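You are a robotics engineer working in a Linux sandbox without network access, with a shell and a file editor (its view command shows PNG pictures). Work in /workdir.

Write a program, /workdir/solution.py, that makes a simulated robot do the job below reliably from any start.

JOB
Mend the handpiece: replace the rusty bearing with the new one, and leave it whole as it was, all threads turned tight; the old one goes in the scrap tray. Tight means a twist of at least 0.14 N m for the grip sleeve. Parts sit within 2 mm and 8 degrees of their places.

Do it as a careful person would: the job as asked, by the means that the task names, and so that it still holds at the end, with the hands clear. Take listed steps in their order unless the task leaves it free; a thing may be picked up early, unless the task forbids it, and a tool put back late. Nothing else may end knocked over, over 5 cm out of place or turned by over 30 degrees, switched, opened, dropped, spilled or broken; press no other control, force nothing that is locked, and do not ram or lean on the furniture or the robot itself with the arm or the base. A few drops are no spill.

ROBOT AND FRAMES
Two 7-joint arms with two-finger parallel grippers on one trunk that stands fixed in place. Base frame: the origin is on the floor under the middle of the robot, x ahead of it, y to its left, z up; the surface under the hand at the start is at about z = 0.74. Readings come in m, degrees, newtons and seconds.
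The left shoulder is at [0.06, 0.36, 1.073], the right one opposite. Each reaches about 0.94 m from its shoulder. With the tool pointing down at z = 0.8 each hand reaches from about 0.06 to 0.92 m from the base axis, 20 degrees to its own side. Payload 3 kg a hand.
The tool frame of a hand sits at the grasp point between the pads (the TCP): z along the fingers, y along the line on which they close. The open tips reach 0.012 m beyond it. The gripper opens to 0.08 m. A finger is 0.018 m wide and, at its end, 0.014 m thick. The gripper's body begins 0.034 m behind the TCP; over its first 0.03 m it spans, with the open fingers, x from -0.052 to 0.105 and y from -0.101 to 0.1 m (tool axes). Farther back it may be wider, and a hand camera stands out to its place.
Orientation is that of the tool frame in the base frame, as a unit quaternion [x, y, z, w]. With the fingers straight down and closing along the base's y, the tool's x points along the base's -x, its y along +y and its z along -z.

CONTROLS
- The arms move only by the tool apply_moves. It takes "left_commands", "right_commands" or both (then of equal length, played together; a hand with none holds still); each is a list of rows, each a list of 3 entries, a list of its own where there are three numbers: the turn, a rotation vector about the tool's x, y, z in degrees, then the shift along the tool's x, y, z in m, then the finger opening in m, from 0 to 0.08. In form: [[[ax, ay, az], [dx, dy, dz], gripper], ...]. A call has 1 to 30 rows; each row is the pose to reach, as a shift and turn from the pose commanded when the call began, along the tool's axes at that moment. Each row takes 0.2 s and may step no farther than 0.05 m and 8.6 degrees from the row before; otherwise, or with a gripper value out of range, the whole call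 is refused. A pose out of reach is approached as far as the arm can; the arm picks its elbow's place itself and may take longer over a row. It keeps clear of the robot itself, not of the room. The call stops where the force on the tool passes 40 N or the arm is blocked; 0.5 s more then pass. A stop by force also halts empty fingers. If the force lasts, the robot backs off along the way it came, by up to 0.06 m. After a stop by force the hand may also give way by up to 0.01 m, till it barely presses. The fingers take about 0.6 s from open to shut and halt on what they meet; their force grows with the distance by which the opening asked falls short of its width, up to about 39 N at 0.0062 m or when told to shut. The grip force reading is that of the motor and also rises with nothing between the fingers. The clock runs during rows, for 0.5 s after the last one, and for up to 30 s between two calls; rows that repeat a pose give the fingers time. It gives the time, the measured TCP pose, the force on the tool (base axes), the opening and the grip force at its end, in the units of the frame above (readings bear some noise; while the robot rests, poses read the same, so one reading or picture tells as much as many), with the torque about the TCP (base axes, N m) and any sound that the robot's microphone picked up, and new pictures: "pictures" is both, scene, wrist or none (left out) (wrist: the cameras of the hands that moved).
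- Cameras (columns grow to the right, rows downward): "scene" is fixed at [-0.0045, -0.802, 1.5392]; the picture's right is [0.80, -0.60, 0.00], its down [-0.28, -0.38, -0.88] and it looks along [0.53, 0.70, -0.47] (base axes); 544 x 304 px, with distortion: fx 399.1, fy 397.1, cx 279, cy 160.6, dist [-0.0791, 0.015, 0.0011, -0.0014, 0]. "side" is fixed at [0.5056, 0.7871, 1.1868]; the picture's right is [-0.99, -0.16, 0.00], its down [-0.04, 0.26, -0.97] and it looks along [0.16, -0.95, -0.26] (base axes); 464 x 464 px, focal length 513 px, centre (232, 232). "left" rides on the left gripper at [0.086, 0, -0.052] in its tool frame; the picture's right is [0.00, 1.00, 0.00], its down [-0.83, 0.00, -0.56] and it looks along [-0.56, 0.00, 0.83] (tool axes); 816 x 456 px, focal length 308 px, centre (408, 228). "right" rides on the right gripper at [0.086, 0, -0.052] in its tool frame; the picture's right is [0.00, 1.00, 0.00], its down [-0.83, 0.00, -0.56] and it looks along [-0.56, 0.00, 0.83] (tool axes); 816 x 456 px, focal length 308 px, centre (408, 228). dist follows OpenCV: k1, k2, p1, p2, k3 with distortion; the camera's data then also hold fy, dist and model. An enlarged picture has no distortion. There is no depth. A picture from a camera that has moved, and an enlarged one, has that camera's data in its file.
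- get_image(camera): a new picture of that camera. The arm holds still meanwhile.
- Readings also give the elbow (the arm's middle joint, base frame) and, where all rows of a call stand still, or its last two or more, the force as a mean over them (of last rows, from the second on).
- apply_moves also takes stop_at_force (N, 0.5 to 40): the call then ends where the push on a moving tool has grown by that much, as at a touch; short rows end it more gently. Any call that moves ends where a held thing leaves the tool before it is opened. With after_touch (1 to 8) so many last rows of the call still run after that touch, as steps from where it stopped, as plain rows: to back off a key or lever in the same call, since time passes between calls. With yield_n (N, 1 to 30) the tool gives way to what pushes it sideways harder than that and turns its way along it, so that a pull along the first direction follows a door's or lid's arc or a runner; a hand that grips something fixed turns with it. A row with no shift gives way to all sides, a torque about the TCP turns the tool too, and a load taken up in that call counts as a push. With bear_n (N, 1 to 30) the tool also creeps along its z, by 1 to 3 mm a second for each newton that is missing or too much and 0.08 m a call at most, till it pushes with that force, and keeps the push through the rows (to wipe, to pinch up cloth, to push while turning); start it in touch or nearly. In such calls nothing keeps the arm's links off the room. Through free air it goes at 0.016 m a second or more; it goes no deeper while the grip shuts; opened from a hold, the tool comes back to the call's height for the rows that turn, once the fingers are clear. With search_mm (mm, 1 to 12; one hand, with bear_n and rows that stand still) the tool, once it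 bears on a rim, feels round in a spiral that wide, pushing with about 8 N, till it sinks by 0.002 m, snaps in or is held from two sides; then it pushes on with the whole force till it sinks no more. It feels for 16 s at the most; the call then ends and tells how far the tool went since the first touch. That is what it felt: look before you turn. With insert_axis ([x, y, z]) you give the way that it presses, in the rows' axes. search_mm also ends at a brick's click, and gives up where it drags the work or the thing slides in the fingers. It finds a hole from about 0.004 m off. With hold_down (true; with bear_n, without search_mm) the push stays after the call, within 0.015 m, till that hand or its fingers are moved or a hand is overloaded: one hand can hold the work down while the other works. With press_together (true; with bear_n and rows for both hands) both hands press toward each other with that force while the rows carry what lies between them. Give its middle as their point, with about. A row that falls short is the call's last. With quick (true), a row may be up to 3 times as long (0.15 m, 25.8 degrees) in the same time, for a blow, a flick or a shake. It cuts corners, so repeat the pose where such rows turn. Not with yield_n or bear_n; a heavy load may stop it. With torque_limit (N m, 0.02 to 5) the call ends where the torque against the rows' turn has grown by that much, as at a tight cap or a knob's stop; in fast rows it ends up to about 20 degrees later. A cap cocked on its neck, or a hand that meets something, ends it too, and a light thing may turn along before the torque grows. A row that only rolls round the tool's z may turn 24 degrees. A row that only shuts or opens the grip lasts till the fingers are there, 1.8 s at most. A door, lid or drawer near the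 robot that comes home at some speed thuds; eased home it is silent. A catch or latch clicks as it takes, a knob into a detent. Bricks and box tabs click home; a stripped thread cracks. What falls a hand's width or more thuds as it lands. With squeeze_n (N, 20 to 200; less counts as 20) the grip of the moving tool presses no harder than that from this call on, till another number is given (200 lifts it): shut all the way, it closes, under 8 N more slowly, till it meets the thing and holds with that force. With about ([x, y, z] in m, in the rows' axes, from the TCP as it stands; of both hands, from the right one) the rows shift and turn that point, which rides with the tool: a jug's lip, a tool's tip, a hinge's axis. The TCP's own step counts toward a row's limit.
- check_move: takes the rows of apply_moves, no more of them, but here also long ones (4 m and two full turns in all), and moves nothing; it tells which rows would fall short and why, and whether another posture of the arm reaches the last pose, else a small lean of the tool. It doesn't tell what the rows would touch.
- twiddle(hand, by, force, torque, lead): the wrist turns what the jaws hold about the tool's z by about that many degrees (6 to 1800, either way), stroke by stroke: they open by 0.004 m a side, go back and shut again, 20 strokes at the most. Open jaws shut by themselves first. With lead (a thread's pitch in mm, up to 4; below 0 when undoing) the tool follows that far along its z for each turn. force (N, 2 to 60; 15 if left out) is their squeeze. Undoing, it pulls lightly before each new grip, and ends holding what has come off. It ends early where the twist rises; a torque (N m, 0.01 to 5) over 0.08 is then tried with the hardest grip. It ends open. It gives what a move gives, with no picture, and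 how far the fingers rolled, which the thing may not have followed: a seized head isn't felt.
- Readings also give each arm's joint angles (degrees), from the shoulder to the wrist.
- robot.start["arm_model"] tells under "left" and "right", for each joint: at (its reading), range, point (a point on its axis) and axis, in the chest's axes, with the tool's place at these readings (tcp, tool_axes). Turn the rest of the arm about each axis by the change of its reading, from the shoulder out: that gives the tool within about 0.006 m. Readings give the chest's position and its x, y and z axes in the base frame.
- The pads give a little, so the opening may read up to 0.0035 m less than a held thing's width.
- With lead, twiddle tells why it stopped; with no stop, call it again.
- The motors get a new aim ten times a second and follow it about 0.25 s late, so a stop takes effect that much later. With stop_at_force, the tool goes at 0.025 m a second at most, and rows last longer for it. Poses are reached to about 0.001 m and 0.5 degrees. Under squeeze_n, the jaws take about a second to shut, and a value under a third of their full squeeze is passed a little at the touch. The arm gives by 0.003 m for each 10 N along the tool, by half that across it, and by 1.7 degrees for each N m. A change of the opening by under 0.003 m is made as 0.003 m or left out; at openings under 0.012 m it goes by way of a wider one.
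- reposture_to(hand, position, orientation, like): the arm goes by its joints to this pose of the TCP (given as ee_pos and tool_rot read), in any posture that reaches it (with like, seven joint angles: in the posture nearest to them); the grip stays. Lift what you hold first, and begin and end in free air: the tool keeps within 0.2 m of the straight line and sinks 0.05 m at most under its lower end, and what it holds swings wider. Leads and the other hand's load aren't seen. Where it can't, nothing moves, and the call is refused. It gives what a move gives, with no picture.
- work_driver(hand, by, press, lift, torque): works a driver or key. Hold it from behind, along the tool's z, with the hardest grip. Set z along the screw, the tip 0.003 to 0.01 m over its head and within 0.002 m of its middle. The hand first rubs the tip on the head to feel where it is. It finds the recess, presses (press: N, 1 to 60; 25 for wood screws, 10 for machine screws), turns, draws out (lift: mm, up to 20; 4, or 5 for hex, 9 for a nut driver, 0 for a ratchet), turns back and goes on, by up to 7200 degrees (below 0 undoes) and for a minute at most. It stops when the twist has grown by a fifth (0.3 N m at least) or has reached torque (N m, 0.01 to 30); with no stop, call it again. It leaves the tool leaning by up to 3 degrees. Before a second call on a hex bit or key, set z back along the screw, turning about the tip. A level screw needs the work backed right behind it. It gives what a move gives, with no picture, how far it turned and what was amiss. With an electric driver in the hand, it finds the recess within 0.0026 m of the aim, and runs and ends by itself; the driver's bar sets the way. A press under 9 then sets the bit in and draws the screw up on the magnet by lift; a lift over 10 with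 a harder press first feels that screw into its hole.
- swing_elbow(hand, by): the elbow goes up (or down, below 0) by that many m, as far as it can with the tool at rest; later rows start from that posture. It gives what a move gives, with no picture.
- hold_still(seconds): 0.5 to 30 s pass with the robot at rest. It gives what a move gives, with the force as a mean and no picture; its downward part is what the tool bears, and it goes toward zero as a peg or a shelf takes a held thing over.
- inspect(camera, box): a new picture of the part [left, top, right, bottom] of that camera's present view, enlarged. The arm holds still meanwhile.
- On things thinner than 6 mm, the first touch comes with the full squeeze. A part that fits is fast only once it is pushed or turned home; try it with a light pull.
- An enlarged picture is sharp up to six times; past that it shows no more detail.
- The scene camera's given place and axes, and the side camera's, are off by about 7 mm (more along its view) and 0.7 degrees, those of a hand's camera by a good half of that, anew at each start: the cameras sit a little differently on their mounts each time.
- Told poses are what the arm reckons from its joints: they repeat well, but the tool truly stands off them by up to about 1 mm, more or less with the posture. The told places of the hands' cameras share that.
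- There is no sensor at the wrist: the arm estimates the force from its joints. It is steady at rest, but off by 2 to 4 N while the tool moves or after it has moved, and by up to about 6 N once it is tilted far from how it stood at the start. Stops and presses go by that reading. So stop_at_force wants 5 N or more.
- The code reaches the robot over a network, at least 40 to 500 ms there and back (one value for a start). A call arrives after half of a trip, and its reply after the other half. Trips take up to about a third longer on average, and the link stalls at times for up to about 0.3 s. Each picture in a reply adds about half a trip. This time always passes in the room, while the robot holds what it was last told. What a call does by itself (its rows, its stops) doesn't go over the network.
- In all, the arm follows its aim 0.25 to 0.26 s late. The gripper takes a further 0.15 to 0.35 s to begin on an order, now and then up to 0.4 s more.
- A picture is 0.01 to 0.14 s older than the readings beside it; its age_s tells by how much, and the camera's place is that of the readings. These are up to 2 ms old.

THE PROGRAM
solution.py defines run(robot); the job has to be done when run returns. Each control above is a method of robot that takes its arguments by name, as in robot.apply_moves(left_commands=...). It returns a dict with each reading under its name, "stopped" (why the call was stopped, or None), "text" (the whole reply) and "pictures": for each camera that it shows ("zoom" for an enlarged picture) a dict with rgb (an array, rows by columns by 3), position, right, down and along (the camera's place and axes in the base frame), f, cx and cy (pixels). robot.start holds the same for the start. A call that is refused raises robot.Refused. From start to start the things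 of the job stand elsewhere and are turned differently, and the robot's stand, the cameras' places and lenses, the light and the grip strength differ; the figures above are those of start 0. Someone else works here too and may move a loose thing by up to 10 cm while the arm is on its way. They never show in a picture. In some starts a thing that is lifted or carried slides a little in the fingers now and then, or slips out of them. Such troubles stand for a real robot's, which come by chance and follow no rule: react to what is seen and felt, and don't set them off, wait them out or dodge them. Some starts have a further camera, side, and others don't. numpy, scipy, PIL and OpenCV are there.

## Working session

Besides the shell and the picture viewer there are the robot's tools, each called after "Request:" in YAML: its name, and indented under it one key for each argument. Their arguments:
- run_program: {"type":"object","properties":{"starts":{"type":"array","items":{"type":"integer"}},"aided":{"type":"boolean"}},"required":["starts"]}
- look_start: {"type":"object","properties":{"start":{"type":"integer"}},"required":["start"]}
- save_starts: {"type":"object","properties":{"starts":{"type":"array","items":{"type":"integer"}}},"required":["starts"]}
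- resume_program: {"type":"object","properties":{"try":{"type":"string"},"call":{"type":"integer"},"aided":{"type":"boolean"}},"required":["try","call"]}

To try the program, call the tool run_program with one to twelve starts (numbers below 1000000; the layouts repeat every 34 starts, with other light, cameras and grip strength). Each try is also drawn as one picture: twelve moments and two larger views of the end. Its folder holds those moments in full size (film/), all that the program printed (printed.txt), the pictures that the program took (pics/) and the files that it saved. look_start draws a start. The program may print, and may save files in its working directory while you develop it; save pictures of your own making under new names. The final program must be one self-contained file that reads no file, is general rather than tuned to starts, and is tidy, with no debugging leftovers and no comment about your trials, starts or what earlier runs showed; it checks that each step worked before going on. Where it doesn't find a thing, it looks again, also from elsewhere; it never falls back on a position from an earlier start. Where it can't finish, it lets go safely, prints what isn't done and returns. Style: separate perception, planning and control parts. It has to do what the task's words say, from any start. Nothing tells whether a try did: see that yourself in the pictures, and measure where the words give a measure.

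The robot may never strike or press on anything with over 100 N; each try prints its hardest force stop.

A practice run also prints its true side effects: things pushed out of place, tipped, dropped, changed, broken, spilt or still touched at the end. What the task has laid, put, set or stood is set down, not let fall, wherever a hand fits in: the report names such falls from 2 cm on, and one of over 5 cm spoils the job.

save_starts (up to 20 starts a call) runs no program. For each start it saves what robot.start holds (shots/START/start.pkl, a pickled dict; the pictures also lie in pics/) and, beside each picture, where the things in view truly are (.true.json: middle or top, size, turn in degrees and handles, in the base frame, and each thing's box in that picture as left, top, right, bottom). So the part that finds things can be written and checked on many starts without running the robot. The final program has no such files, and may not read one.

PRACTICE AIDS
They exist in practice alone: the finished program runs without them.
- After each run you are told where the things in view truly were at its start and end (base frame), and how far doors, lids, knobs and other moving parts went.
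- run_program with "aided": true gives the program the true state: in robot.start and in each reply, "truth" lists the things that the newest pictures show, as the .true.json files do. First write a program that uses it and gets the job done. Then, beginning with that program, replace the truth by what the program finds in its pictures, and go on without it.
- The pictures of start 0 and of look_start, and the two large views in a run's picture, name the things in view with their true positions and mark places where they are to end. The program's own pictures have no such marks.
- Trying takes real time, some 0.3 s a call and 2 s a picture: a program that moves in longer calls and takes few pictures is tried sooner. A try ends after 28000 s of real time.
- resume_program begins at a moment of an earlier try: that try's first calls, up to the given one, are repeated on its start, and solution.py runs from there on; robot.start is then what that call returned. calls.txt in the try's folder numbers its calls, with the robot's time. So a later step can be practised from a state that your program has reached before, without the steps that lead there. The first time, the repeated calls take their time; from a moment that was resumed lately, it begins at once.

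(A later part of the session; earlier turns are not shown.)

```bash
cd /workdir && cat dev/src/60_job.py
```

```text
# ======================================================================================
# The job: finding things
# ======================================================================================

CLEAR_SUPPORT = 0.72    # a fit with less support than this is checked against other poses
LOOKOUT_SHIFTS = ((0, 0.2, 0), (0, -0.2, 0), (-0.2, 0, 0))
SWING = 40              # how far a bearing is wrung to either side with the fingers upright
RING_SWING = 24         # and with the fingers tilted
RING_TILT = 34.0        # this takes the palm past the end of the spindle


def needed(found, complaint):
    if found is None:
        raise Trouble(complaint)
    return found


class Scout:
    """Moves the cameras about to find out where things are."""

    def __init__(self, robot):
        self.arms = [Arm(robot, side) for side in ('left', 'right')]
        self.worker = self.arm = None       # the arm that works at the handpiece, and the one now in use
        self.bench = self.axis = None
        self.post = None                    # the worker's upright stance over the spindle
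        self.liked_roll = 0                 # differs from attempt to attempt, to come at things from other sides
        self.mounted = {part: part.seat for part in STACK}      # the height of each part that is on the handpiece
        self.height_bias = {}               # how much too high each shape looks there

    # Bringing the arms into place

    def retire(self, arm):
        rest = np.array([0.35, 0.45 * arm.limb.sign, 1.2])
        arm.travel(Stance(rest, arm.limb.azimuth_at(rest, 0)))

    def other(self, arm):
        return self.arms[arm is self.arms[0]]

    def use(self, arm):
        """Make an arm the one in use, with the other out of its way."""
        if arm is not self.arm:
            self.retire(self.other(arm))
            self.arm = arm

    def use_for_looking(self, place):
        """Stay with the arm in use if it holds something or is near enough to a place, else take the nearer one."""
        if self.arm is None or (self.arm.hold is None and norm(self.arm.limb.shoulder - place) > 0.92):
            self.use(min(self.arms, key=lambda arm: norm(arm.limb.shoulder - place)))

    def first_in_reach(self, arm, ranked, sweep=lambda stance: [stance]):
        """The first of some ranked stances that an arm can take, or None."""
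        for stance in islice(ranked, 60):
            self.use(arm)
            if arm.can_reach(*sweep(stance)):
                return stance
        return None

    def stance_at_handpiece(self, z, tilt, swing=0):
        """A stance of the worker over the spindle from which it can swing to both sides, or None."""
        def sweep(stance):
            return [stance.swung(angle, self.axis) for angle in sorted({0, -swing, swing}, key=abs)]

        limb = self.worker.limb
        candidates = stances_over(limb, at_height(self.axis, z), [tilt], self.liked_roll, swing)
        ranked = rank_stances(limb, candidates, SLEEVE.opening, self.bench.obstacles(handpiece=False), sweep=sweep)
        return self.first_in_reach(self.worker, ranked, sweep)

    def look_around(self, place):
        """Pictures from high over a place, or from as near to it as the arm gets."""
        self.use_for_looking(place)
        lookout, views = self.arm.limb.nearest_over(place, 0.68, 1.12), []
        for roll in (90, 0, -90, -180):
            self.arm.travel(Stance(lookout, self.arm.limb.azimuth_at(lookout, roll)))
            self.arm.check_mount()
            views.append(self.arm.look())
        return views

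    def hover_to_see(self, place, turn=0):
        """Bring a camera within good sight of a place on the table, with nothing in between."""
        self.use_for_looking(place)
        limb, aside, obstacles = self.arm.limb, (place - self.axis)[:2], self.bench.obstacles()
        roll = limb.roll_for(place, heading(aside)) if norm(aside) < 0.09 else self.liked_roll
        roll += np.copysign(turn, -45 - roll)
        candidates = sorted(stances_over(limb, limb.nearest_over(place, 0.75, LOOKING_Z), [0], roll),
                            key=lambda stance: is_hidden(place, stance, obstacles))
        self.arm.travel(next(rank_stances(limb, candidates, self.arm.opening, obstacles), candidates[0].at_height(1.05)))

    # The larger things

    def seek(self, name, test, size, views, centre):
        """Find a flat thing in the pictures, adding some from other places until it is found."""
        for shift in (None, *LOOKOUT_SHIFTS):
            if shift:
                views += self.look_around(centre + shift)
            pose = find_rectangle(views, centre, 0.5, test, size)
            if pose is not None:
                return pose
        raise DeadEnd(f'the {name} is nowhere to be seen')

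    def survey(self):
        views = [arm.view_of(arm.first_picture) for arm in self.arms]
        plate = self.seek('fixture', is_blue, PLATE_SIZE, views, np.array([0.7, 0, TABLE_Z]))
        self.worker = min(self.arms, key=lambda arm: norm(arm.limb.shoulder - plate.p))
        self.use(self.worker)
        views += self.look_around(plate.p)
        tray = self.seek('tray', is_red, TRAY_SIZE, views, plate.p)
        block = self.seek('bur block', is_wood, BLOCK_SIZE, views, plate.p)
        self.axis = self.find_axis(plate.p)
        self.bench = Bench(Pose(at_height(self.axis, TABLE_Z), plate.R), find_card(views, plate.p), tray, block,
                           TopView(views, plate.p, 0.36, 3 * MM), self.mounted)
        self.post = needed(self.stance_at_handpiece(LOWEST_TCP_OVER_SPINDLE, 0, SWING + 5),
                           'there is no room for the hand at the handpiece')
        self.search(NEW_BEARING, plate.p, views)

    def find_axis(self, near):
        """Place the spindle by the nose cone, seen from three sides."""
        self.use(self.worker)
        arm, cone, views = self.arm, Pose(at_height(near, CONE.seat)), []
        for roll in (-170, -85, 0):
            arm.travel(Stance(at_height(cone.p, 0.95), arm.limb.azimuth_at(cone.p, roll)))
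            view = arm.zoom(cone.place(CONE.shape.middle), 0.065)
            fit = locate_resting(CONE, view, cone, 0.012)
            if fit.support > CONE.sure:
                cone = fit.pose
                views.append(view)
        if len(views) < 2:
            raise Trouble('the handpiece cannot be made out on its fixture')
        return at_height(cone.p + refine_shape(CONE.shape, views, cone, [0.002] * 3, [0, 0, 0]).pose.p, 0) / 2

    def find_tray(self):
        self.hover_to_see(self.bench.tray.p)
        self.bench.tray = self.seek('tray', is_red, TRAY_SIZE, [self.arm.look()], self.bench.tray.p)

    def find_block(self):
        self.hover_to_see(self.bench.block.p)
        self.bench.block = self.seek('bur block', is_wood, BLOCK_SIZE, [self.arm.look()], self.bench.block.p)

    # The parts

    def sees_on_spindle(self, part, highest, sure):
        """Look for a part from its seat up to a height, from three sides if need be, and note where it is."""
        self.use(self.worker)
        self.arm.set_jaws(part.opening)
        lowest, top = part.seat - 0.003, highest + part.shape.length
        for turn in (0, SWING, -SWING):
            self.arm.travel(self.post.swung(turn, self.axis).at_height(max(top + 0.018, SPINDLE_TOP + 0.013)))
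            view = self.arm.zoom(at_height(self.axis, (lowest + top) / 2), part.width + 0.8 * (top - lowest))
            fit = locate_on_axis(part, view, self.axis, lowest, highest)
            if fit.support > sure:
                self.mounted[part] = fit.pose.p[2] - self.height_bias.get(part.shape, 0.0)
                return True
        return False

    def sees_resting(self, part, guess, reach):
        """Look for a part that rests about as guessed, and note where it is."""
        middle = guess.place(part.shape.middle)
        view = self.arm.zoom(middle, part.field(reach))
        fit = locate_resting(part, view, guess, reach)
        if fit.support < CLEAR_SUPPORT and not (part is BUR and guess.is_upright):
            wider = self.arm.zoom(middle, part.field(0.018))
            level = self.bench.level_under(at_height(middle, part.shape.lowest(guess)))
            other = locate_in_any_pose(part, wider, at_height(middle, level), 0.018)
            if other.support > fit.support + 0.08 and self.may_be(part, wider, other):
                view, fit = wider, other
        settled = self.bench.settled(part, fit.pose)
        if norm(anchor(part, settled) - anchor(part, fit.pose)) > 0.0015:
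            fit = locate_resting(part, view, settled, 0.008)
        if fit.support > part.sure:
            self.bench.loose[part] = self.bench.settled(part, fit.pose)
        return fit.support > part.sure

    def may_be(self, part, view, fit):
        """Whether a fit is likely to be of a certain part, and not of another thing."""
        middle = fit.pose.place(part.shape.middle)
        taken = any(norm(pose.place(other.shape.middle) - middle) < 0.008
                    for other, pose in self.bench.loose.items() if other is not part)
        return not taken and fit.support > part.sure and resembles(part, view, fit.pose)

    def strays(self, views, centre, reach):
        """What the pictures show on the table besides the things whose places are known."""
        hold = self.arm.hold
        held = [part_points(hold.part, self.arm.pose @ hold.pose)] if hold else []
        return find_strays(views, self.bench.bodies() + held, centre, reach)

    def places_to_search(self, part, near, views):
        """Places where a part may be, each with its reach.  More pictures are taken as they are needed."""
        def odd_places(pictures, centre, reach):
            return [(patch.pose.p, 0.006 + min(max(patch.length, part.shape.length) / 2, 0.023))
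                    for patch in self.strays(pictures, centre, reach)[:6]]

        if views:
            yield from odd_places(views, near, 0.35)
        self.hover_to_see(near)
        yield from odd_places([self.arm.look()], near, 0.15)
        yield from odd_places(self.look_around(near), near, 0.35)
        yield from ((place, 0.018) for place in self.bench.nooks(near))
        for centre in self.bench.plate.p + LOOKOUT_SHIFTS:
            yield from odd_places(self.look_around(centre), centre, 0.4)

    def identify(self, part, place, reach):
        """Whether a part is near a place, in any pose; it has to be seen there from two sides."""
        self.hover_to_see(place)
        view = self.arm.zoom(place + part.shape.radius * UP, part.field(reach))
        fit = locate_in_any_pose(part, view, place, reach)
        if not self.may_be(part, view, fit):
            return False
        self.hover_to_see(fit.pose.place(part.shape.middle), turn=70)
        return self.sees_resting(part, fit.pose, 0.008)

    def search(self, part, near, views=()):
        places = self.places_to_search(part, at_height(near, TABLE_Z), views)
        if not any(self.identify(part, place, reach) for place, reach in places):
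            raise DeadEnd(f'the {part.name} is nowhere to be seen')

    def find(self, part, near):
        """Find out where a part is that was last known near a place."""
        at_handpiece = self.mounted.pop(part, None) or norm((near - self.axis)[:2]) < 0.03
        self.bench.loose.pop(part, None)
        if at_handpiece and self.sees_on_spindle(part, max(part.mouth, SPINDLE_TOP) + 0.002, part.sure):
            return
        if part is BUR:
            self.find_block()
            if self.sees_resting(BUR, self.bench.bur_in_block(), 0.006):
                return
        self.search(part, near)

    def check_hold(self):
        """See how the part now sits in the fingers."""
        arm, part = self.arm, self.arm.hold.part
        if not arm.is_loaded:
            raise Trouble(f'the {part.name} is no longer in the fingers')
        if arm.hold.askew:
            return arm.hold
        middle = (arm.pose @ arm.hold.pose).place(part.shape.middle)
        found, support = locate_in_fingers(arm.zoom(middle, part.field(0.004)), arm.hold)
        if support < CLEAR_SUPPORT:
            view = arm.zoom(middle - 0.005 * UP, part.field(0.012))
            slid, better = locate_in_fingers(view, arm.hold, slid=True)
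            if better > support + 0.06:
                found, support = slid, better
            if support < CLEAR_SUPPORT - 0.15 and part is not BUR:      # the bur looks alike at many tilts
                swung, better = locate_in_fingers(view, arm.hold, slid=True, turn=48)
                if better > CLEAR_SUPPORT:
                    found, support = swung, better
        if support < 0.35:
            raise Trouble(f'the {part.name} cannot be made out in the fingers')
        arm.hold = found
        return found


# ======================================================================================
# The job: taking and putting
# ======================================================================================

class Handler(Scout):
    """Takes parts from the table, and puts them there, in the tray or in the bur block."""

    def grip(self, stance, opening, hold):
        """Shut the fingers in a stance, so as to get an expected hold."""
        arm, part = self.arm, hold.part
        arm.set_jaws(opening)
        arm.settle(stance, 0.0005)
        arm.set_jaws(0.0)
        narrowest, widest = (min(part.width, part.shape.length), opening - 0.005) if hold.askew else (part.width,) * 2
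        if not narrowest - 0.0045 < arm.width < widest + 0.001:
            arm.set_jaws(opening)
            raise Trouble(f'the fingers did not close on the {part.name}')
        arm.hold = hold

    def let_go(self):
        arm = self.arm
        arm.relax()
        hold, arm.hold = arm.hold, None
        arm.set_jaws(min(arm.width + 0.012, 0.08) if hold.askew else hold.part.opening)

    def carrying_to(self, azimuth, foot):
        """The stance in which the held part stands upright with its foot at a place."""
        hold = self.arm.hold
        return Stance(foot, azimuth, hold.tilt).bringing(hold.foot, foot)

    def glance(self, place):
        """What has come to be near a place since the table was surveyed."""
        return self.strays([self.arm.look()], at_height(place, TABLE_Z), 0.13)

    def choose_grasp(self, part, arms, strays=()):
        """The best grasp for a resting part, or None.  Its arm is then the one in use."""
        pose, obstacles = self.bench.loose[part], self.bench.around(part, strays)
        for arm in arms:
            grasp = self.first_in_reach(arm, ways_to_take(arm.limb, part, pose, obstacles, self.liked_roll), stance_of)
            if grasp:
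                return grasp
        return None

    def stance_aside(self, part, stance):
        """A stance for looking at a standing part from about a quarter turn off a given one, or None."""
        candidates = [other for other in stances_over(self.arm.limb, stance.p + 0.03 * UP, TILTS, self.arm.roll)
< truncated lines 299-350 >
... part on a bare spot, standing if it can be, where an arm can take it well."""
        arm, strays = self.arm, []
        for _ in range(3):
            stance, spot = needed(self.spot_on_table(taker, strays) or self.spot_on_table(taker),
                                  f'there is no room to set the {arm.hold.part.name} down')
            arm.travel(hovering(stance, arm.hold))
            tilt, seen = placing_tilt(self.check_hold()), self.glance(spot)
            strays += seen
            in_the_way = seen and arm.limb.clearance(stance, arm.hold.part.opening,
                                                     self.bench.obstacles(strays=seen)) < AMPLE_CLEARANCE
            if abs(tilt - stance.tilt) < 4 and not in_the_way:
                break
        self.land(stance, spot)

    def lay_in_tray(self):
        """Lay the held part in the tray.  Returns False if the arm in use cannot get there."""
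        self.find_tray()
        arm = self.arm
        stance = self.first_in_reach(arm, tray_landings(self.bench, arm.limb, arm.hold, self.liked_roll))
        if stance:
            spot = at_height(stance.pose.place(arm.hold.pose.place(arm.hold.part.shape.middle)), TRAY_FLOOR)
            arm.travel(hovering(stance, arm.hold))
            self.check_hold()
            self.land(stance, spot)
        return stance is not None

    def stance_at_block(self, tilts):
        limb, place = self.worker.limb, self.bench.bur_in_block().place(BUR.grip * UP)
        candidates = stances_over(limb, place, tilts, self.liked_roll)
        return self.first_in_reach(self.worker, rank_stances(limb, candidates, BUR.opening, self.bench.obstacles()))

    def stow_bur(self):
        """Stand the held bur in the middle hole of its block.  Returns False if it does not get in there."""
        arm = self.arm
        if arm is not self.worker or not arm.hold.is_sound:
            return False
        self.find_block()
        stance = self.stance_at_block([arm.hold.tilt])
        if stance is None:
            return False
        hole = self.bench.block.place(HOLE_PLACES[1])
        arm.travel(self.carrying_to(stance.azimuth, hole + 0.02 * UP))
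        self.check_hold()
        fit = locate_holes(arm.zoom(hole, 0.05), self.bench.block)
        if fit.support < 0.45:
            return False
        self.bench.block = fit.pose
        hole = aim = fit.pose.place(HOLE_PLACES[1])
        for _ in range(8):
            arm.settle(self.carrying_to(stance.azimuth, aim + 0.003 * UP))
            if arm.feel_down(self.carrying_to(stance.azimuth, aim - 0.004 * UP), 3.5, 0.001):
                break
            view = arm.zoom(hole, 0.04)
            tip = view.tool.place(locate_in_fingers(view, arm.hold)[0].foot)
            rim = locate_holes(view, self.bench.block).pose.place(HOLE_PLACES[1])
            aim = at_height(view.tool.place(arm.hold.foot), hole[2]) + rim - view.on_level(view.project(tip), hole[2])
            arm.move(arm.stance.raised(0.005))
        else:
            return False
        arm.feel_down(self.carrying_to(stance.azimuth, aim - HOLE_DEPTH * UP), 3.5, 0.003)
        self.let_go()
        self.bench.loose[BUR] = self.bench.bur_in_block()
        self.look_closely(BUR, arm.stance)
        return True

    def put_away(self, part):
        if not (part is BUR and self.stow_bur()):
            self.set_down(self.worker)

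    def release(self):
        """Open the hand in use without letting anything fall, and raise it."""
        arm = self.arm
        if arm.is_loaded and arm.hold.part not in self.mounted:
            stance, _ = needed(self.spot_on_table(arm), f'there is no room to set the {arm.hold.part.name} down')
            arm.travel(hovering(stance, arm.hold))
            arm.feel_down(stance, 3, 0.002)
        if arm.hold:
            self.let_go()
        arm.rise()


# ======================================================================================
# The job: work at the handpiece
# ======================================================================================

TIGHTENING_TORQUE = 0.3
THREAD_PITCH = 1.0      # in mm
ENTRY_SHIFTS = np.array([(0, 0, 0), (0, 0, 0), (1, 0, 0), (-1, 0, 0), (0, 1, 0), (0, -1, 0), (2, 0, 0), (-2, 0, 0)]) * MM


class Fitter(Handler):
    """Takes parts off the handpiece and puts them on."""

    def __init__(self, robot):
        super().__init__(robot)
        self.slack = set()      # the parts that still have to be turned tight or snapped in

    def grip_on_spindle(self, part, lowest=np.inf):
        """Grip a mounted part so that it can be pulled off, or brought down to a height."""
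        self.use(self.worker)
        foot = at_height(self.axis, self.mounted[part])
        stance = self.post.at_height(max(foot[2] + part.grip, LOWEST_TCP_OVER_SPINDLE))
        if is_deep(part, min(foot[2], lowest)):
            stance = needed(self.stance_at_handpiece(foot[2] + 0.013, RING_TILT, RING_SWING),
                            f'there is no room to get at the {part.name}')
            stance = stance.bringing(tip_edge(RING_TILT), foot - 0.002 * UP - MM * towards(stance.azimuth))
        elif part is BUR:
            at_block = self.stance_at_block(TILTS)
            stance = (at_block and self.stance_at_handpiece(stance.p[2], at_block.tilt)) or stance
        self.grip(stance, part.opening, Hold.of(part, stance.pose, Pose(foot)))

    def leave_on_spindle(self, part):
        """Let go of a part on the spindle and see where it is then."""
        height = self.arm.pose.place(self.arm.hold.foot)[2]
        self.let_go()
        if not self.sees_on_spindle(part, max(height, part.seat) + 0.012, 0.3):
            raise Trouble(f'the {part.name} is not seen on the spindle')

    def note_seat(self, part):
        """See how a part looks in its right place, before it is first touched."""
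        if part.shape not in self.height_bias:
            self.sees_on_spindle(part, part.seat + 0.012, 0.3)
            bias = self.mounted[part] - part.seat
            self.height_bias[part.shape] = bias if abs(bias) < 0.002 else 0.0
            self.mounted[part] = part.seat

    def take_off(self, part):
        """Take a part off the handpiece and lift it clear."""
        arm = self.worker
        self.note_seat(part)
        for _ in range(3):
            if is_deep(part, self.mounted[part]):
                self.grip_on_spindle(part)
                arm.wring(arm.stance, self.axis, RING_SWING, arm.aim.p[2] + 0.022, 0.00004)
                self.leave_on_spindle(part)
        if is_deep(part, self.mounted[part]):
            raise Trouble(f'the {part.name} does not come up the spindle')
        self.grip_on_spindle(part)
        self.slack |= {part} & {SLEEVE, CONE, BUR}
        stance = arm.stance
        clear_z = stance.p[2] + max(part.mouth, SPINDLE_TOP) - self.mounted[part] + 0.003
        if part in BEARINGS:
            arm.wring(stance, self.axis, SWING, clear_z, 0.000035)
            for _ in range(3):
                if arm.pose.p[2] < clear_z - 0.002:
                    arm.wring(stance, self.axis, SWING, arm.aim.p[2] + 0.004, 0.000035)
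        else:
            if part is SLEEVE:
                if not arm.twiddle_until('come off', by=-1800, lead=-THREAD_PITCH):
                    raise Trouble('the grip sleeve does not come off its thread')
            arm.move(arm.stance.raised(0.02), speed=0.002, free=False)
        arm.move(arm.stance.at_height(max(clear_z, arm.aim.p[2]) + 0.007), speed=0.008)
        del self.mounted[part]
        self.check_hold()

    def entry_azimuth(self):
        """The azimuth from which the worker can fit the part as it is held now, or None."""
        hold = self.arm.hold
        if self.arm is not self.worker or not hold.is_sound:
            return None
        if abs(hold.tilt) < 3:
            return self.post.azimuth
        part = hold.part
        stance = self.stance_at_handpiece(part.seat + part.grip, hold.tilt, SWING if part in BEARINGS else 0)
        return stance and stance.azimuth

    def fetch(self, part):
        """Bring a part over the spindle with a hold from which it can be fitted.  Returns the hand's azimuth."""
        for _ in range(5):
            if self.arm.hold is None:
                self.pick_up(part, self.worker)
            tilt, azimuth = self.arm.hold.tilt, self.entry_azimuth()
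            if azimuth is not None:
                self.arm.cross_to(self.carrying_to(azimuth, at_height(self.axis, SPINDLE_TOP)))
                if self.check_hold().is_sound and abs(self.arm.hold.tilt - tilt) < 5:
                    return azimuth
            self.set_down(self.worker)
        raise Trouble(f'no good hold is to be had on the {part.name}')

    def enter(self, part, azimuth):
        """Start the held part on the spindle.  Returns whether it went on."""
        arm = self.arm
        for shift in ENTRY_SHIFTS @ turned(azimuth * UP).T:
            mouth = self.carrying_to(azimuth, at_height(self.axis + shift, max(part.mouth, SPINDLE_TOP)))
            arm.settle(mouth.raised(0.006))
            if part in BEARINGS:
                arm.move(mouth.raised(0.001), speed=0.003)
                arm.wring(mouth, self.axis, SWING, mouth.p[2] - 0.009, 0.00002)
                went_on = arm.pose.p[2] < mouth.p[2] - 0.002
            else:
                depth = max(part.mouth, SPINDLE_TOP) - max(min(part.mouth, SPINDLE_TOP) - 0.005, part.seat + 0.006)
                went_on = arm.feel_down(mouth.raised(-depth), 6, 0.002)
            if went_on:
                self.mounted[part] = arm.pose.place(arm.hold.foot)[2]
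                return True
            arm.move(mouth.raised(0.008), speed=0.005)
            if not self.check_hold().is_sound:
                break
        return False

    def drive(self, part):
        """Bring a part that is held on the spindle as near to its seat as this hold allows, and let go."""
        arm = self.arm
        stance = arm.stance
        seated = stance.raised(part.seat - stance.pose.place(arm.hold.foot)[2])
        if part in BEARINGS and stance.tilt > RING_TILT - 5:
            arm.wring(stance, self.axis, RING_SWING, seated.p[2] - 0.008, 0.00003)
        elif part in BEARINGS:
            arm.wring(stance, self.axis, SWING, max(seated.p[2] - 0.007, LOWEST_TCP_OVER_SPINDLE), 0.00003)
        elif part is SLEEVE:
            arm.feel_down(seated, 5, 0.003)
            centred = abs(stance.tilt) < 1.5 and norm((stance.p - self.axis)[:2]) < 0.001
            if centred and arm.twiddle_until('torque asked', by=1800, lead=THREAD_PITCH, torque=TIGHTENING_TORQUE):
                self.slack.discard(part)
        elif part in (CONE, BUR):
            arm.feel_down(seated.raised(-0.005), 32 if part is CONE else 24, 0.002)
            if arm.clicked:
                self.slack.discard(part)
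            elif arm.lag < 3 * arm.GIVE:
                del self.mounted[part]
                self.put_away(part)
                raise Trouble(f'the {part.name} has gone down beside its place')
        else:
            arm.feel_down(seated.at_height(max(seated.p[2], LOWEST_TCP_OVER_SPINDLE)), 4, 0.004)
        self.leave_on_spindle(part)

    def is_home(self, part, tolerance):
        return part not in self.slack and self.mounted[part] - part.seat < (0.0025 if part is SPRING else tolerance)


# ======================================================================================
# The job: its steps
# ======================================================================================

LIKED_ROLLS = (0, 0, -60, 60, -120, 0, -60, 60)      # one for each attempt at a step


class Job(Fitter):
    """The steps.  Each goes on from wherever its part is, so that it can be tried again after trouble."""

    def lay_aside(self, part):
        if part in self.mounted:
            self.take_off(part)
        if self.arm.hold:
            self.put_away(part)

    def scrap(self, part):
        if part in self.mounted:
            self.take_off(part)
        arm = self.worker
        for _ in range(4):
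            if self.bench.in_tray(part):
                return
            if self.arm.hold is None:
                self.pick_up(part, arm)
            if not self.lay_in_tray():
                arm = self.other(self.arm)
                self.set_down(arm)
        raise Trouble('the tray cannot be got at')

    def check_scrapped(self, part):
        if self.bench.in_tray(part):
            self.find_tray()
            if not self.sees_resting(part, self.bench.loose[part], 0.012):
                self.find(part, self.bench.tray.p)
        self.scrap(part)

    def fit(self, part):
        if part not in self.mounted:
            if not self.enter(part, self.fetch(part)):
                self.put_away(part)
                raise Trouble(f'the {part.name} does not go onto the spindle')
            self.drive(part)
        for _ in range(3):
            if self.is_home(part, 0.001 if part in BEARINGS else 0.0018):
                return
            self.grip_on_spindle(part, part.seat)
            self.drive(part)
        if not self.is_home(part, 0.0018):
            self.take_off(part)
            raise Trouble(f'the {part.name} does not go home')

    def recover(self, part):
        """Get the hand into free air, and find out where a part has got to."""
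        arm = self.arm
        if arm.is_loaded and part not in self.mounted:
            arm.rise()
            with suppress(Trouble):
                self.check_hold()
                return
        self.release()
        self.find(part, self.bench.loose[part].p if part in self.bench.loose else arm.pose.p)

    def persist(self, step, *part):
        for attempt, self.liked_roll in enumerate(LIKED_ROLLS):
            try:
                if attempt and part:
                    self.recover(*part)
                return step(*part)
            except Trouble as trouble:
                if isinstance(trouble, DeadEnd) or attempt == len(LIKED_ROLLS) - 1:
                    raise

    def run(self):
        steps = [('find the things on the table', self.survey)]
        steps += [(f'take the {part.name} off', self.lay_aside, part) for part in STACK[:0:-1]]
        steps += [('put the rusty bearing in the scrap tray', self.scrap, RUSTY_BEARING)]
        steps += [(f'fit the {part.name}', self.fit, part) for part in (NEW_BEARING, *STACK[1:])]
        steps += [('see that the rusty bearing is in the scrap tray', self.check_scrapped, RUSTY_BEARING)]
        try:
            while steps:
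                self.persist(*steps[0][1:])
                steps.pop(0)
        except Trouble as trouble:
            print(f'Gave up: {trouble}.')
            print('Not done: ' + '; '.join(name for name, *_ in steps) + '.')
        if self.arm is not None:
            with suppress(Trouble):
                self.release()
            with suppress(Trouble):
                self.retire(self.arm)


def run(robot):
    Job(robot).run()
```

```bash
cd /workdir && sed -n 245,305p dev/src/60_job.py; cat dev/src/15_parts.py
```

```text
                if better > CLEAR_SUPPORT:
                    found, support = swung, better
        if support < 0.35:
            raise Trouble(f'the {part.name} cannot be made out in the fingers')
        arm.hold = found
        return found


# ======================================================================================
# The job: taking and putting
# ======================================================================================

class Handler(Scout):
    """Takes parts from the table, and puts them there, in the tray or in the bur block."""

    def grip(self, stance, opening, hold):
        """Shut the fingers in a stance, so as to get an expected hold."""
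        arm, part = self.arm, hold.part
        arm.set_jaws(opening)
        arm.settle(stance, 0.0005)
        arm.set_jaws(0.0)
        narrowest, widest = (min(part.width, part.shape.length), opening - 0.005) if hold.askew else (part.width,) * 2
        if not narrowest - 0.0045 < arm.width < widest + 0.001:
            arm.set_jaws(opening)
            raise Trouble(f'the fingers did not close on the {part.name}')
        arm.hold = hold

    def let_go(self):
        arm = self.arm
        arm.relax()
        hold, arm.hold = arm.hold, None
        arm.set_jaws(min(arm.width + 0.012, 0.08) if hold.askew else hold.part.opening)

    def carrying_to(self, azimuth, foot):
        """The stance in which the held part stands upright with its foot at a place."""
        hold = self.arm.hold
        return Stance(foot, azimuth, hold.tilt).bringing(hold.foot, foot)

    def glance(self, place):
        """What has come to be near a place since the table was surveyed."""
        return self.strays([self.arm.look()], at_height(place, TABLE_Z), 0.13)

    def choose_grasp(self, part, arms, strays=()):
        """The best grasp for a resting part, or None.  Its arm is then the one in use."""
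        pose, obstacles = self.bench.loose[part], self.bench.around(part, strays)
        for arm in arms:
            grasp = self.first_in_reach(arm, ways_to_take(arm.limb, part, pose, obstacles, self.liked_roll), stance_of)
            if grasp:
                return grasp
        return None

    def stance_aside(self, part, stance):
        """A stance for looking at a standing part from about a quarter turn off a given one, or None."""
        candidates = [other for other in stances_over(self.arm.limb, stance.p + 0.03 * UP, TILTS, self.arm.roll)
                      if 60 < abs(other.azimuth - stance.azimuth) < 110]
        return self.first_in_reach(self.arm, rank_stances(self.arm.limb, candidates, part.opening, self.bench.obstacles(part)))

    def look_closely(self, part, stance):
        """Place a resting part from just over a stance.  Returns the plane in which its axis is seen."""
        arm, pose = self.arm, self.bench.loose[part]
        lookout = self.first_in_reach(arm, lookouts(arm.limb, part, pose, stance, self.bench.obstacles(part)))


def bearing_shape(radius, height, seal_outer, seal_inner):
    edge = radius - 0.27
    return TurnedShape([(edge, 0), (radius, 0.27), (radius, height - 0.27), (edge, height)],
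                       [(3.2, height), (3.2, 0)], [(ring, height) for ring in (edge, seal_outer, seal_inner, 3.2)])


def bur_shape(shank_from):
    """The bur, leaving out the end of the shank that is sunk in something."""
    head = [(2.1, 33.9), (3, 35.3), (3, 43.3), (2.48, 45.5), (1.64, 47.5), (0.86, 48.8)]
    return TurnedShape([(1.17, shank_from), (1.17, 33.8)] + head, [(0, 48.8), (0, shank_from)], [(1.17, 30.4)], [-3])


SPARE_OPENING = 0.011


@dataclass(frozen=True, eq=False)
class Part:
    name: str
    shape: TurnedShape
    seat: float                 # height of its foot in the whole handpiece
    mouth: float                # height of its foot when it first meets the handpiece on the way on
    grip: float                 # height of the TCP over its foot when it is taken standing
    waist: float                # distance from its foot to where it is taken lying
    righting: float             # the most that it may lean when let go, and still come to stand
    reversible: bool = False    # both of its ends are alike
    sure: float = 0.42          # the support from which a fit of its shape is believed

    @property
    def width(self):
        return 2 * self.shape.radius

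    @property
    def opening(self):
        return self.width + SPARE_OPENING

    def field(self, reach):
        """The size of a picture that shows the part in any pose, within some reach of its middle."""
        return self.width + self.shape.length + 2 * reach


SPINDLE_TOP = 0.882
BARE_HANDPIECE = ((0.0135, 0.826), (0.003, SPINDLE_TOP))      # radius and top of its body and of its spindle
CONE_TOP = 0.890
HANDPIECE_TOP = 0.917
LOWEST_TCP_OVER_SPINDLE = 0.8485
HOLE_DEPTH = 0.015
TRAY_FLOOR = 0.744
CARD_LEAN = 30.0

BUR = Part('bur', bur_shape(0), seat=0.868, mouth=CONE_TOP, grip=0.0425, waist=0.0393, righting=-np.inf)
CONE = Part('nose cone',
            TurnedShape([(11.5, 0), (11.5, 10.9), (4.6, 26.4), (3.8, 27)], [(1.9, 27), (1.9, 22), (4, 20), (9, 6), (9, 0)],
                        [(1.9, 27), (9, 0), (11.5, 0)], slopes=(0, 22)),
            seat=0.863, mouth=0.869, grip=0.014, waist=0.0065, righting=42, sure=0.6)
SLEEVE = Part('grip sleeve',
              TurnedShape([(13.5, 0), (13.5, 23.2), (11.46, 48), (8.96, 48), (8.96, 54)],
                          [(7.85, 54), (7.85, 40), (11, 10), (11, 0)],
                          [(11.46, 48), (8.96, 48), (8.96, 54), (7.85, 54), (11, 0), (13.5, 0)], slopes=[4]),
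              seat=0.815, mouth=0.833, grip=0.0355, waist=0.018, righting=25, sure=0.55)
FRONT_BEARING = Part('front bearing', bearing_shape(7.5, 6.05, 6.13, 4.77),
                     seat=0.855, mouth=SPINDLE_TOP, grip=0.013, waist=0.003, righting=55, reversible=True)
SPRING = Part('spring',
              TurnedShape([(5.2, 0.2), (5.75, 0.45), (5.95, 1), (5.95, 9), (5.75, 9.55), (5.2, 9.8)],
                          [(0, 9.8), (0, 0.2)], [], black=True),
              seat=0.845, mouth=SPINDLE_TOP, grip=0.0135, waist=0.005, righting=38, reversible=True)
SPACER = Part('spacer',
              TurnedShape([(5.7, 0), (6, 0.3), (6, 11.7), (5.7, 12)], [(3.27, 12), (3.27, 0)],
                          [(3.27, 12), (5.7, 12), (6, 11.7)]),
              seat=0.833, mouth=SPINDLE_TOP, grip=0.0165, waist=0.006, righting=36, reversible=True)
RUSTY_BEARING = Part('rusty bearing', bearing_shape(8.5, 7, 7.1, 4.72),
                     seat=0.826, mouth=SPINDLE_TOP, grip=0.0135, waist=0.0035, righting=55, reversible=True)
NEW_BEARING = replace(RUSTY_BEARING, name='new bearing')
BEARINGS = (FRONT_BEARING, RUSTY_BEARING, NEW_BEARING)
STACK = (RUSTY_BEARING, SPACER, SPRING, FRONT_BEARING, SLEEVE, CONE, BUR)       # in the order in which they go on

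HELD_SPRING = CoilShape(5.95, 10, 1.47, 4, 0.6)      # light only shows between its coils when it is held up
SUNK_BUR = bur_shape(23)
BUR_BAND = 0.0307 * UP                              # the green mark on the bur's shank
SEAL_POINTS = np.array([0.0059 * towards(angle) for angle in range(0, 360, 20)])
HOLE_PLACES = lattice([-0.018, 0, 0.018], [0], [BLOCK_SIZE[2]])
HOLES = WireShape([(place + points, tangents) for place in HOLE_PLACES
                   for points, tangents in [SUNK_BUR.arc(1.75 * MM, 0, 0, 2 * np.pi)]])
```

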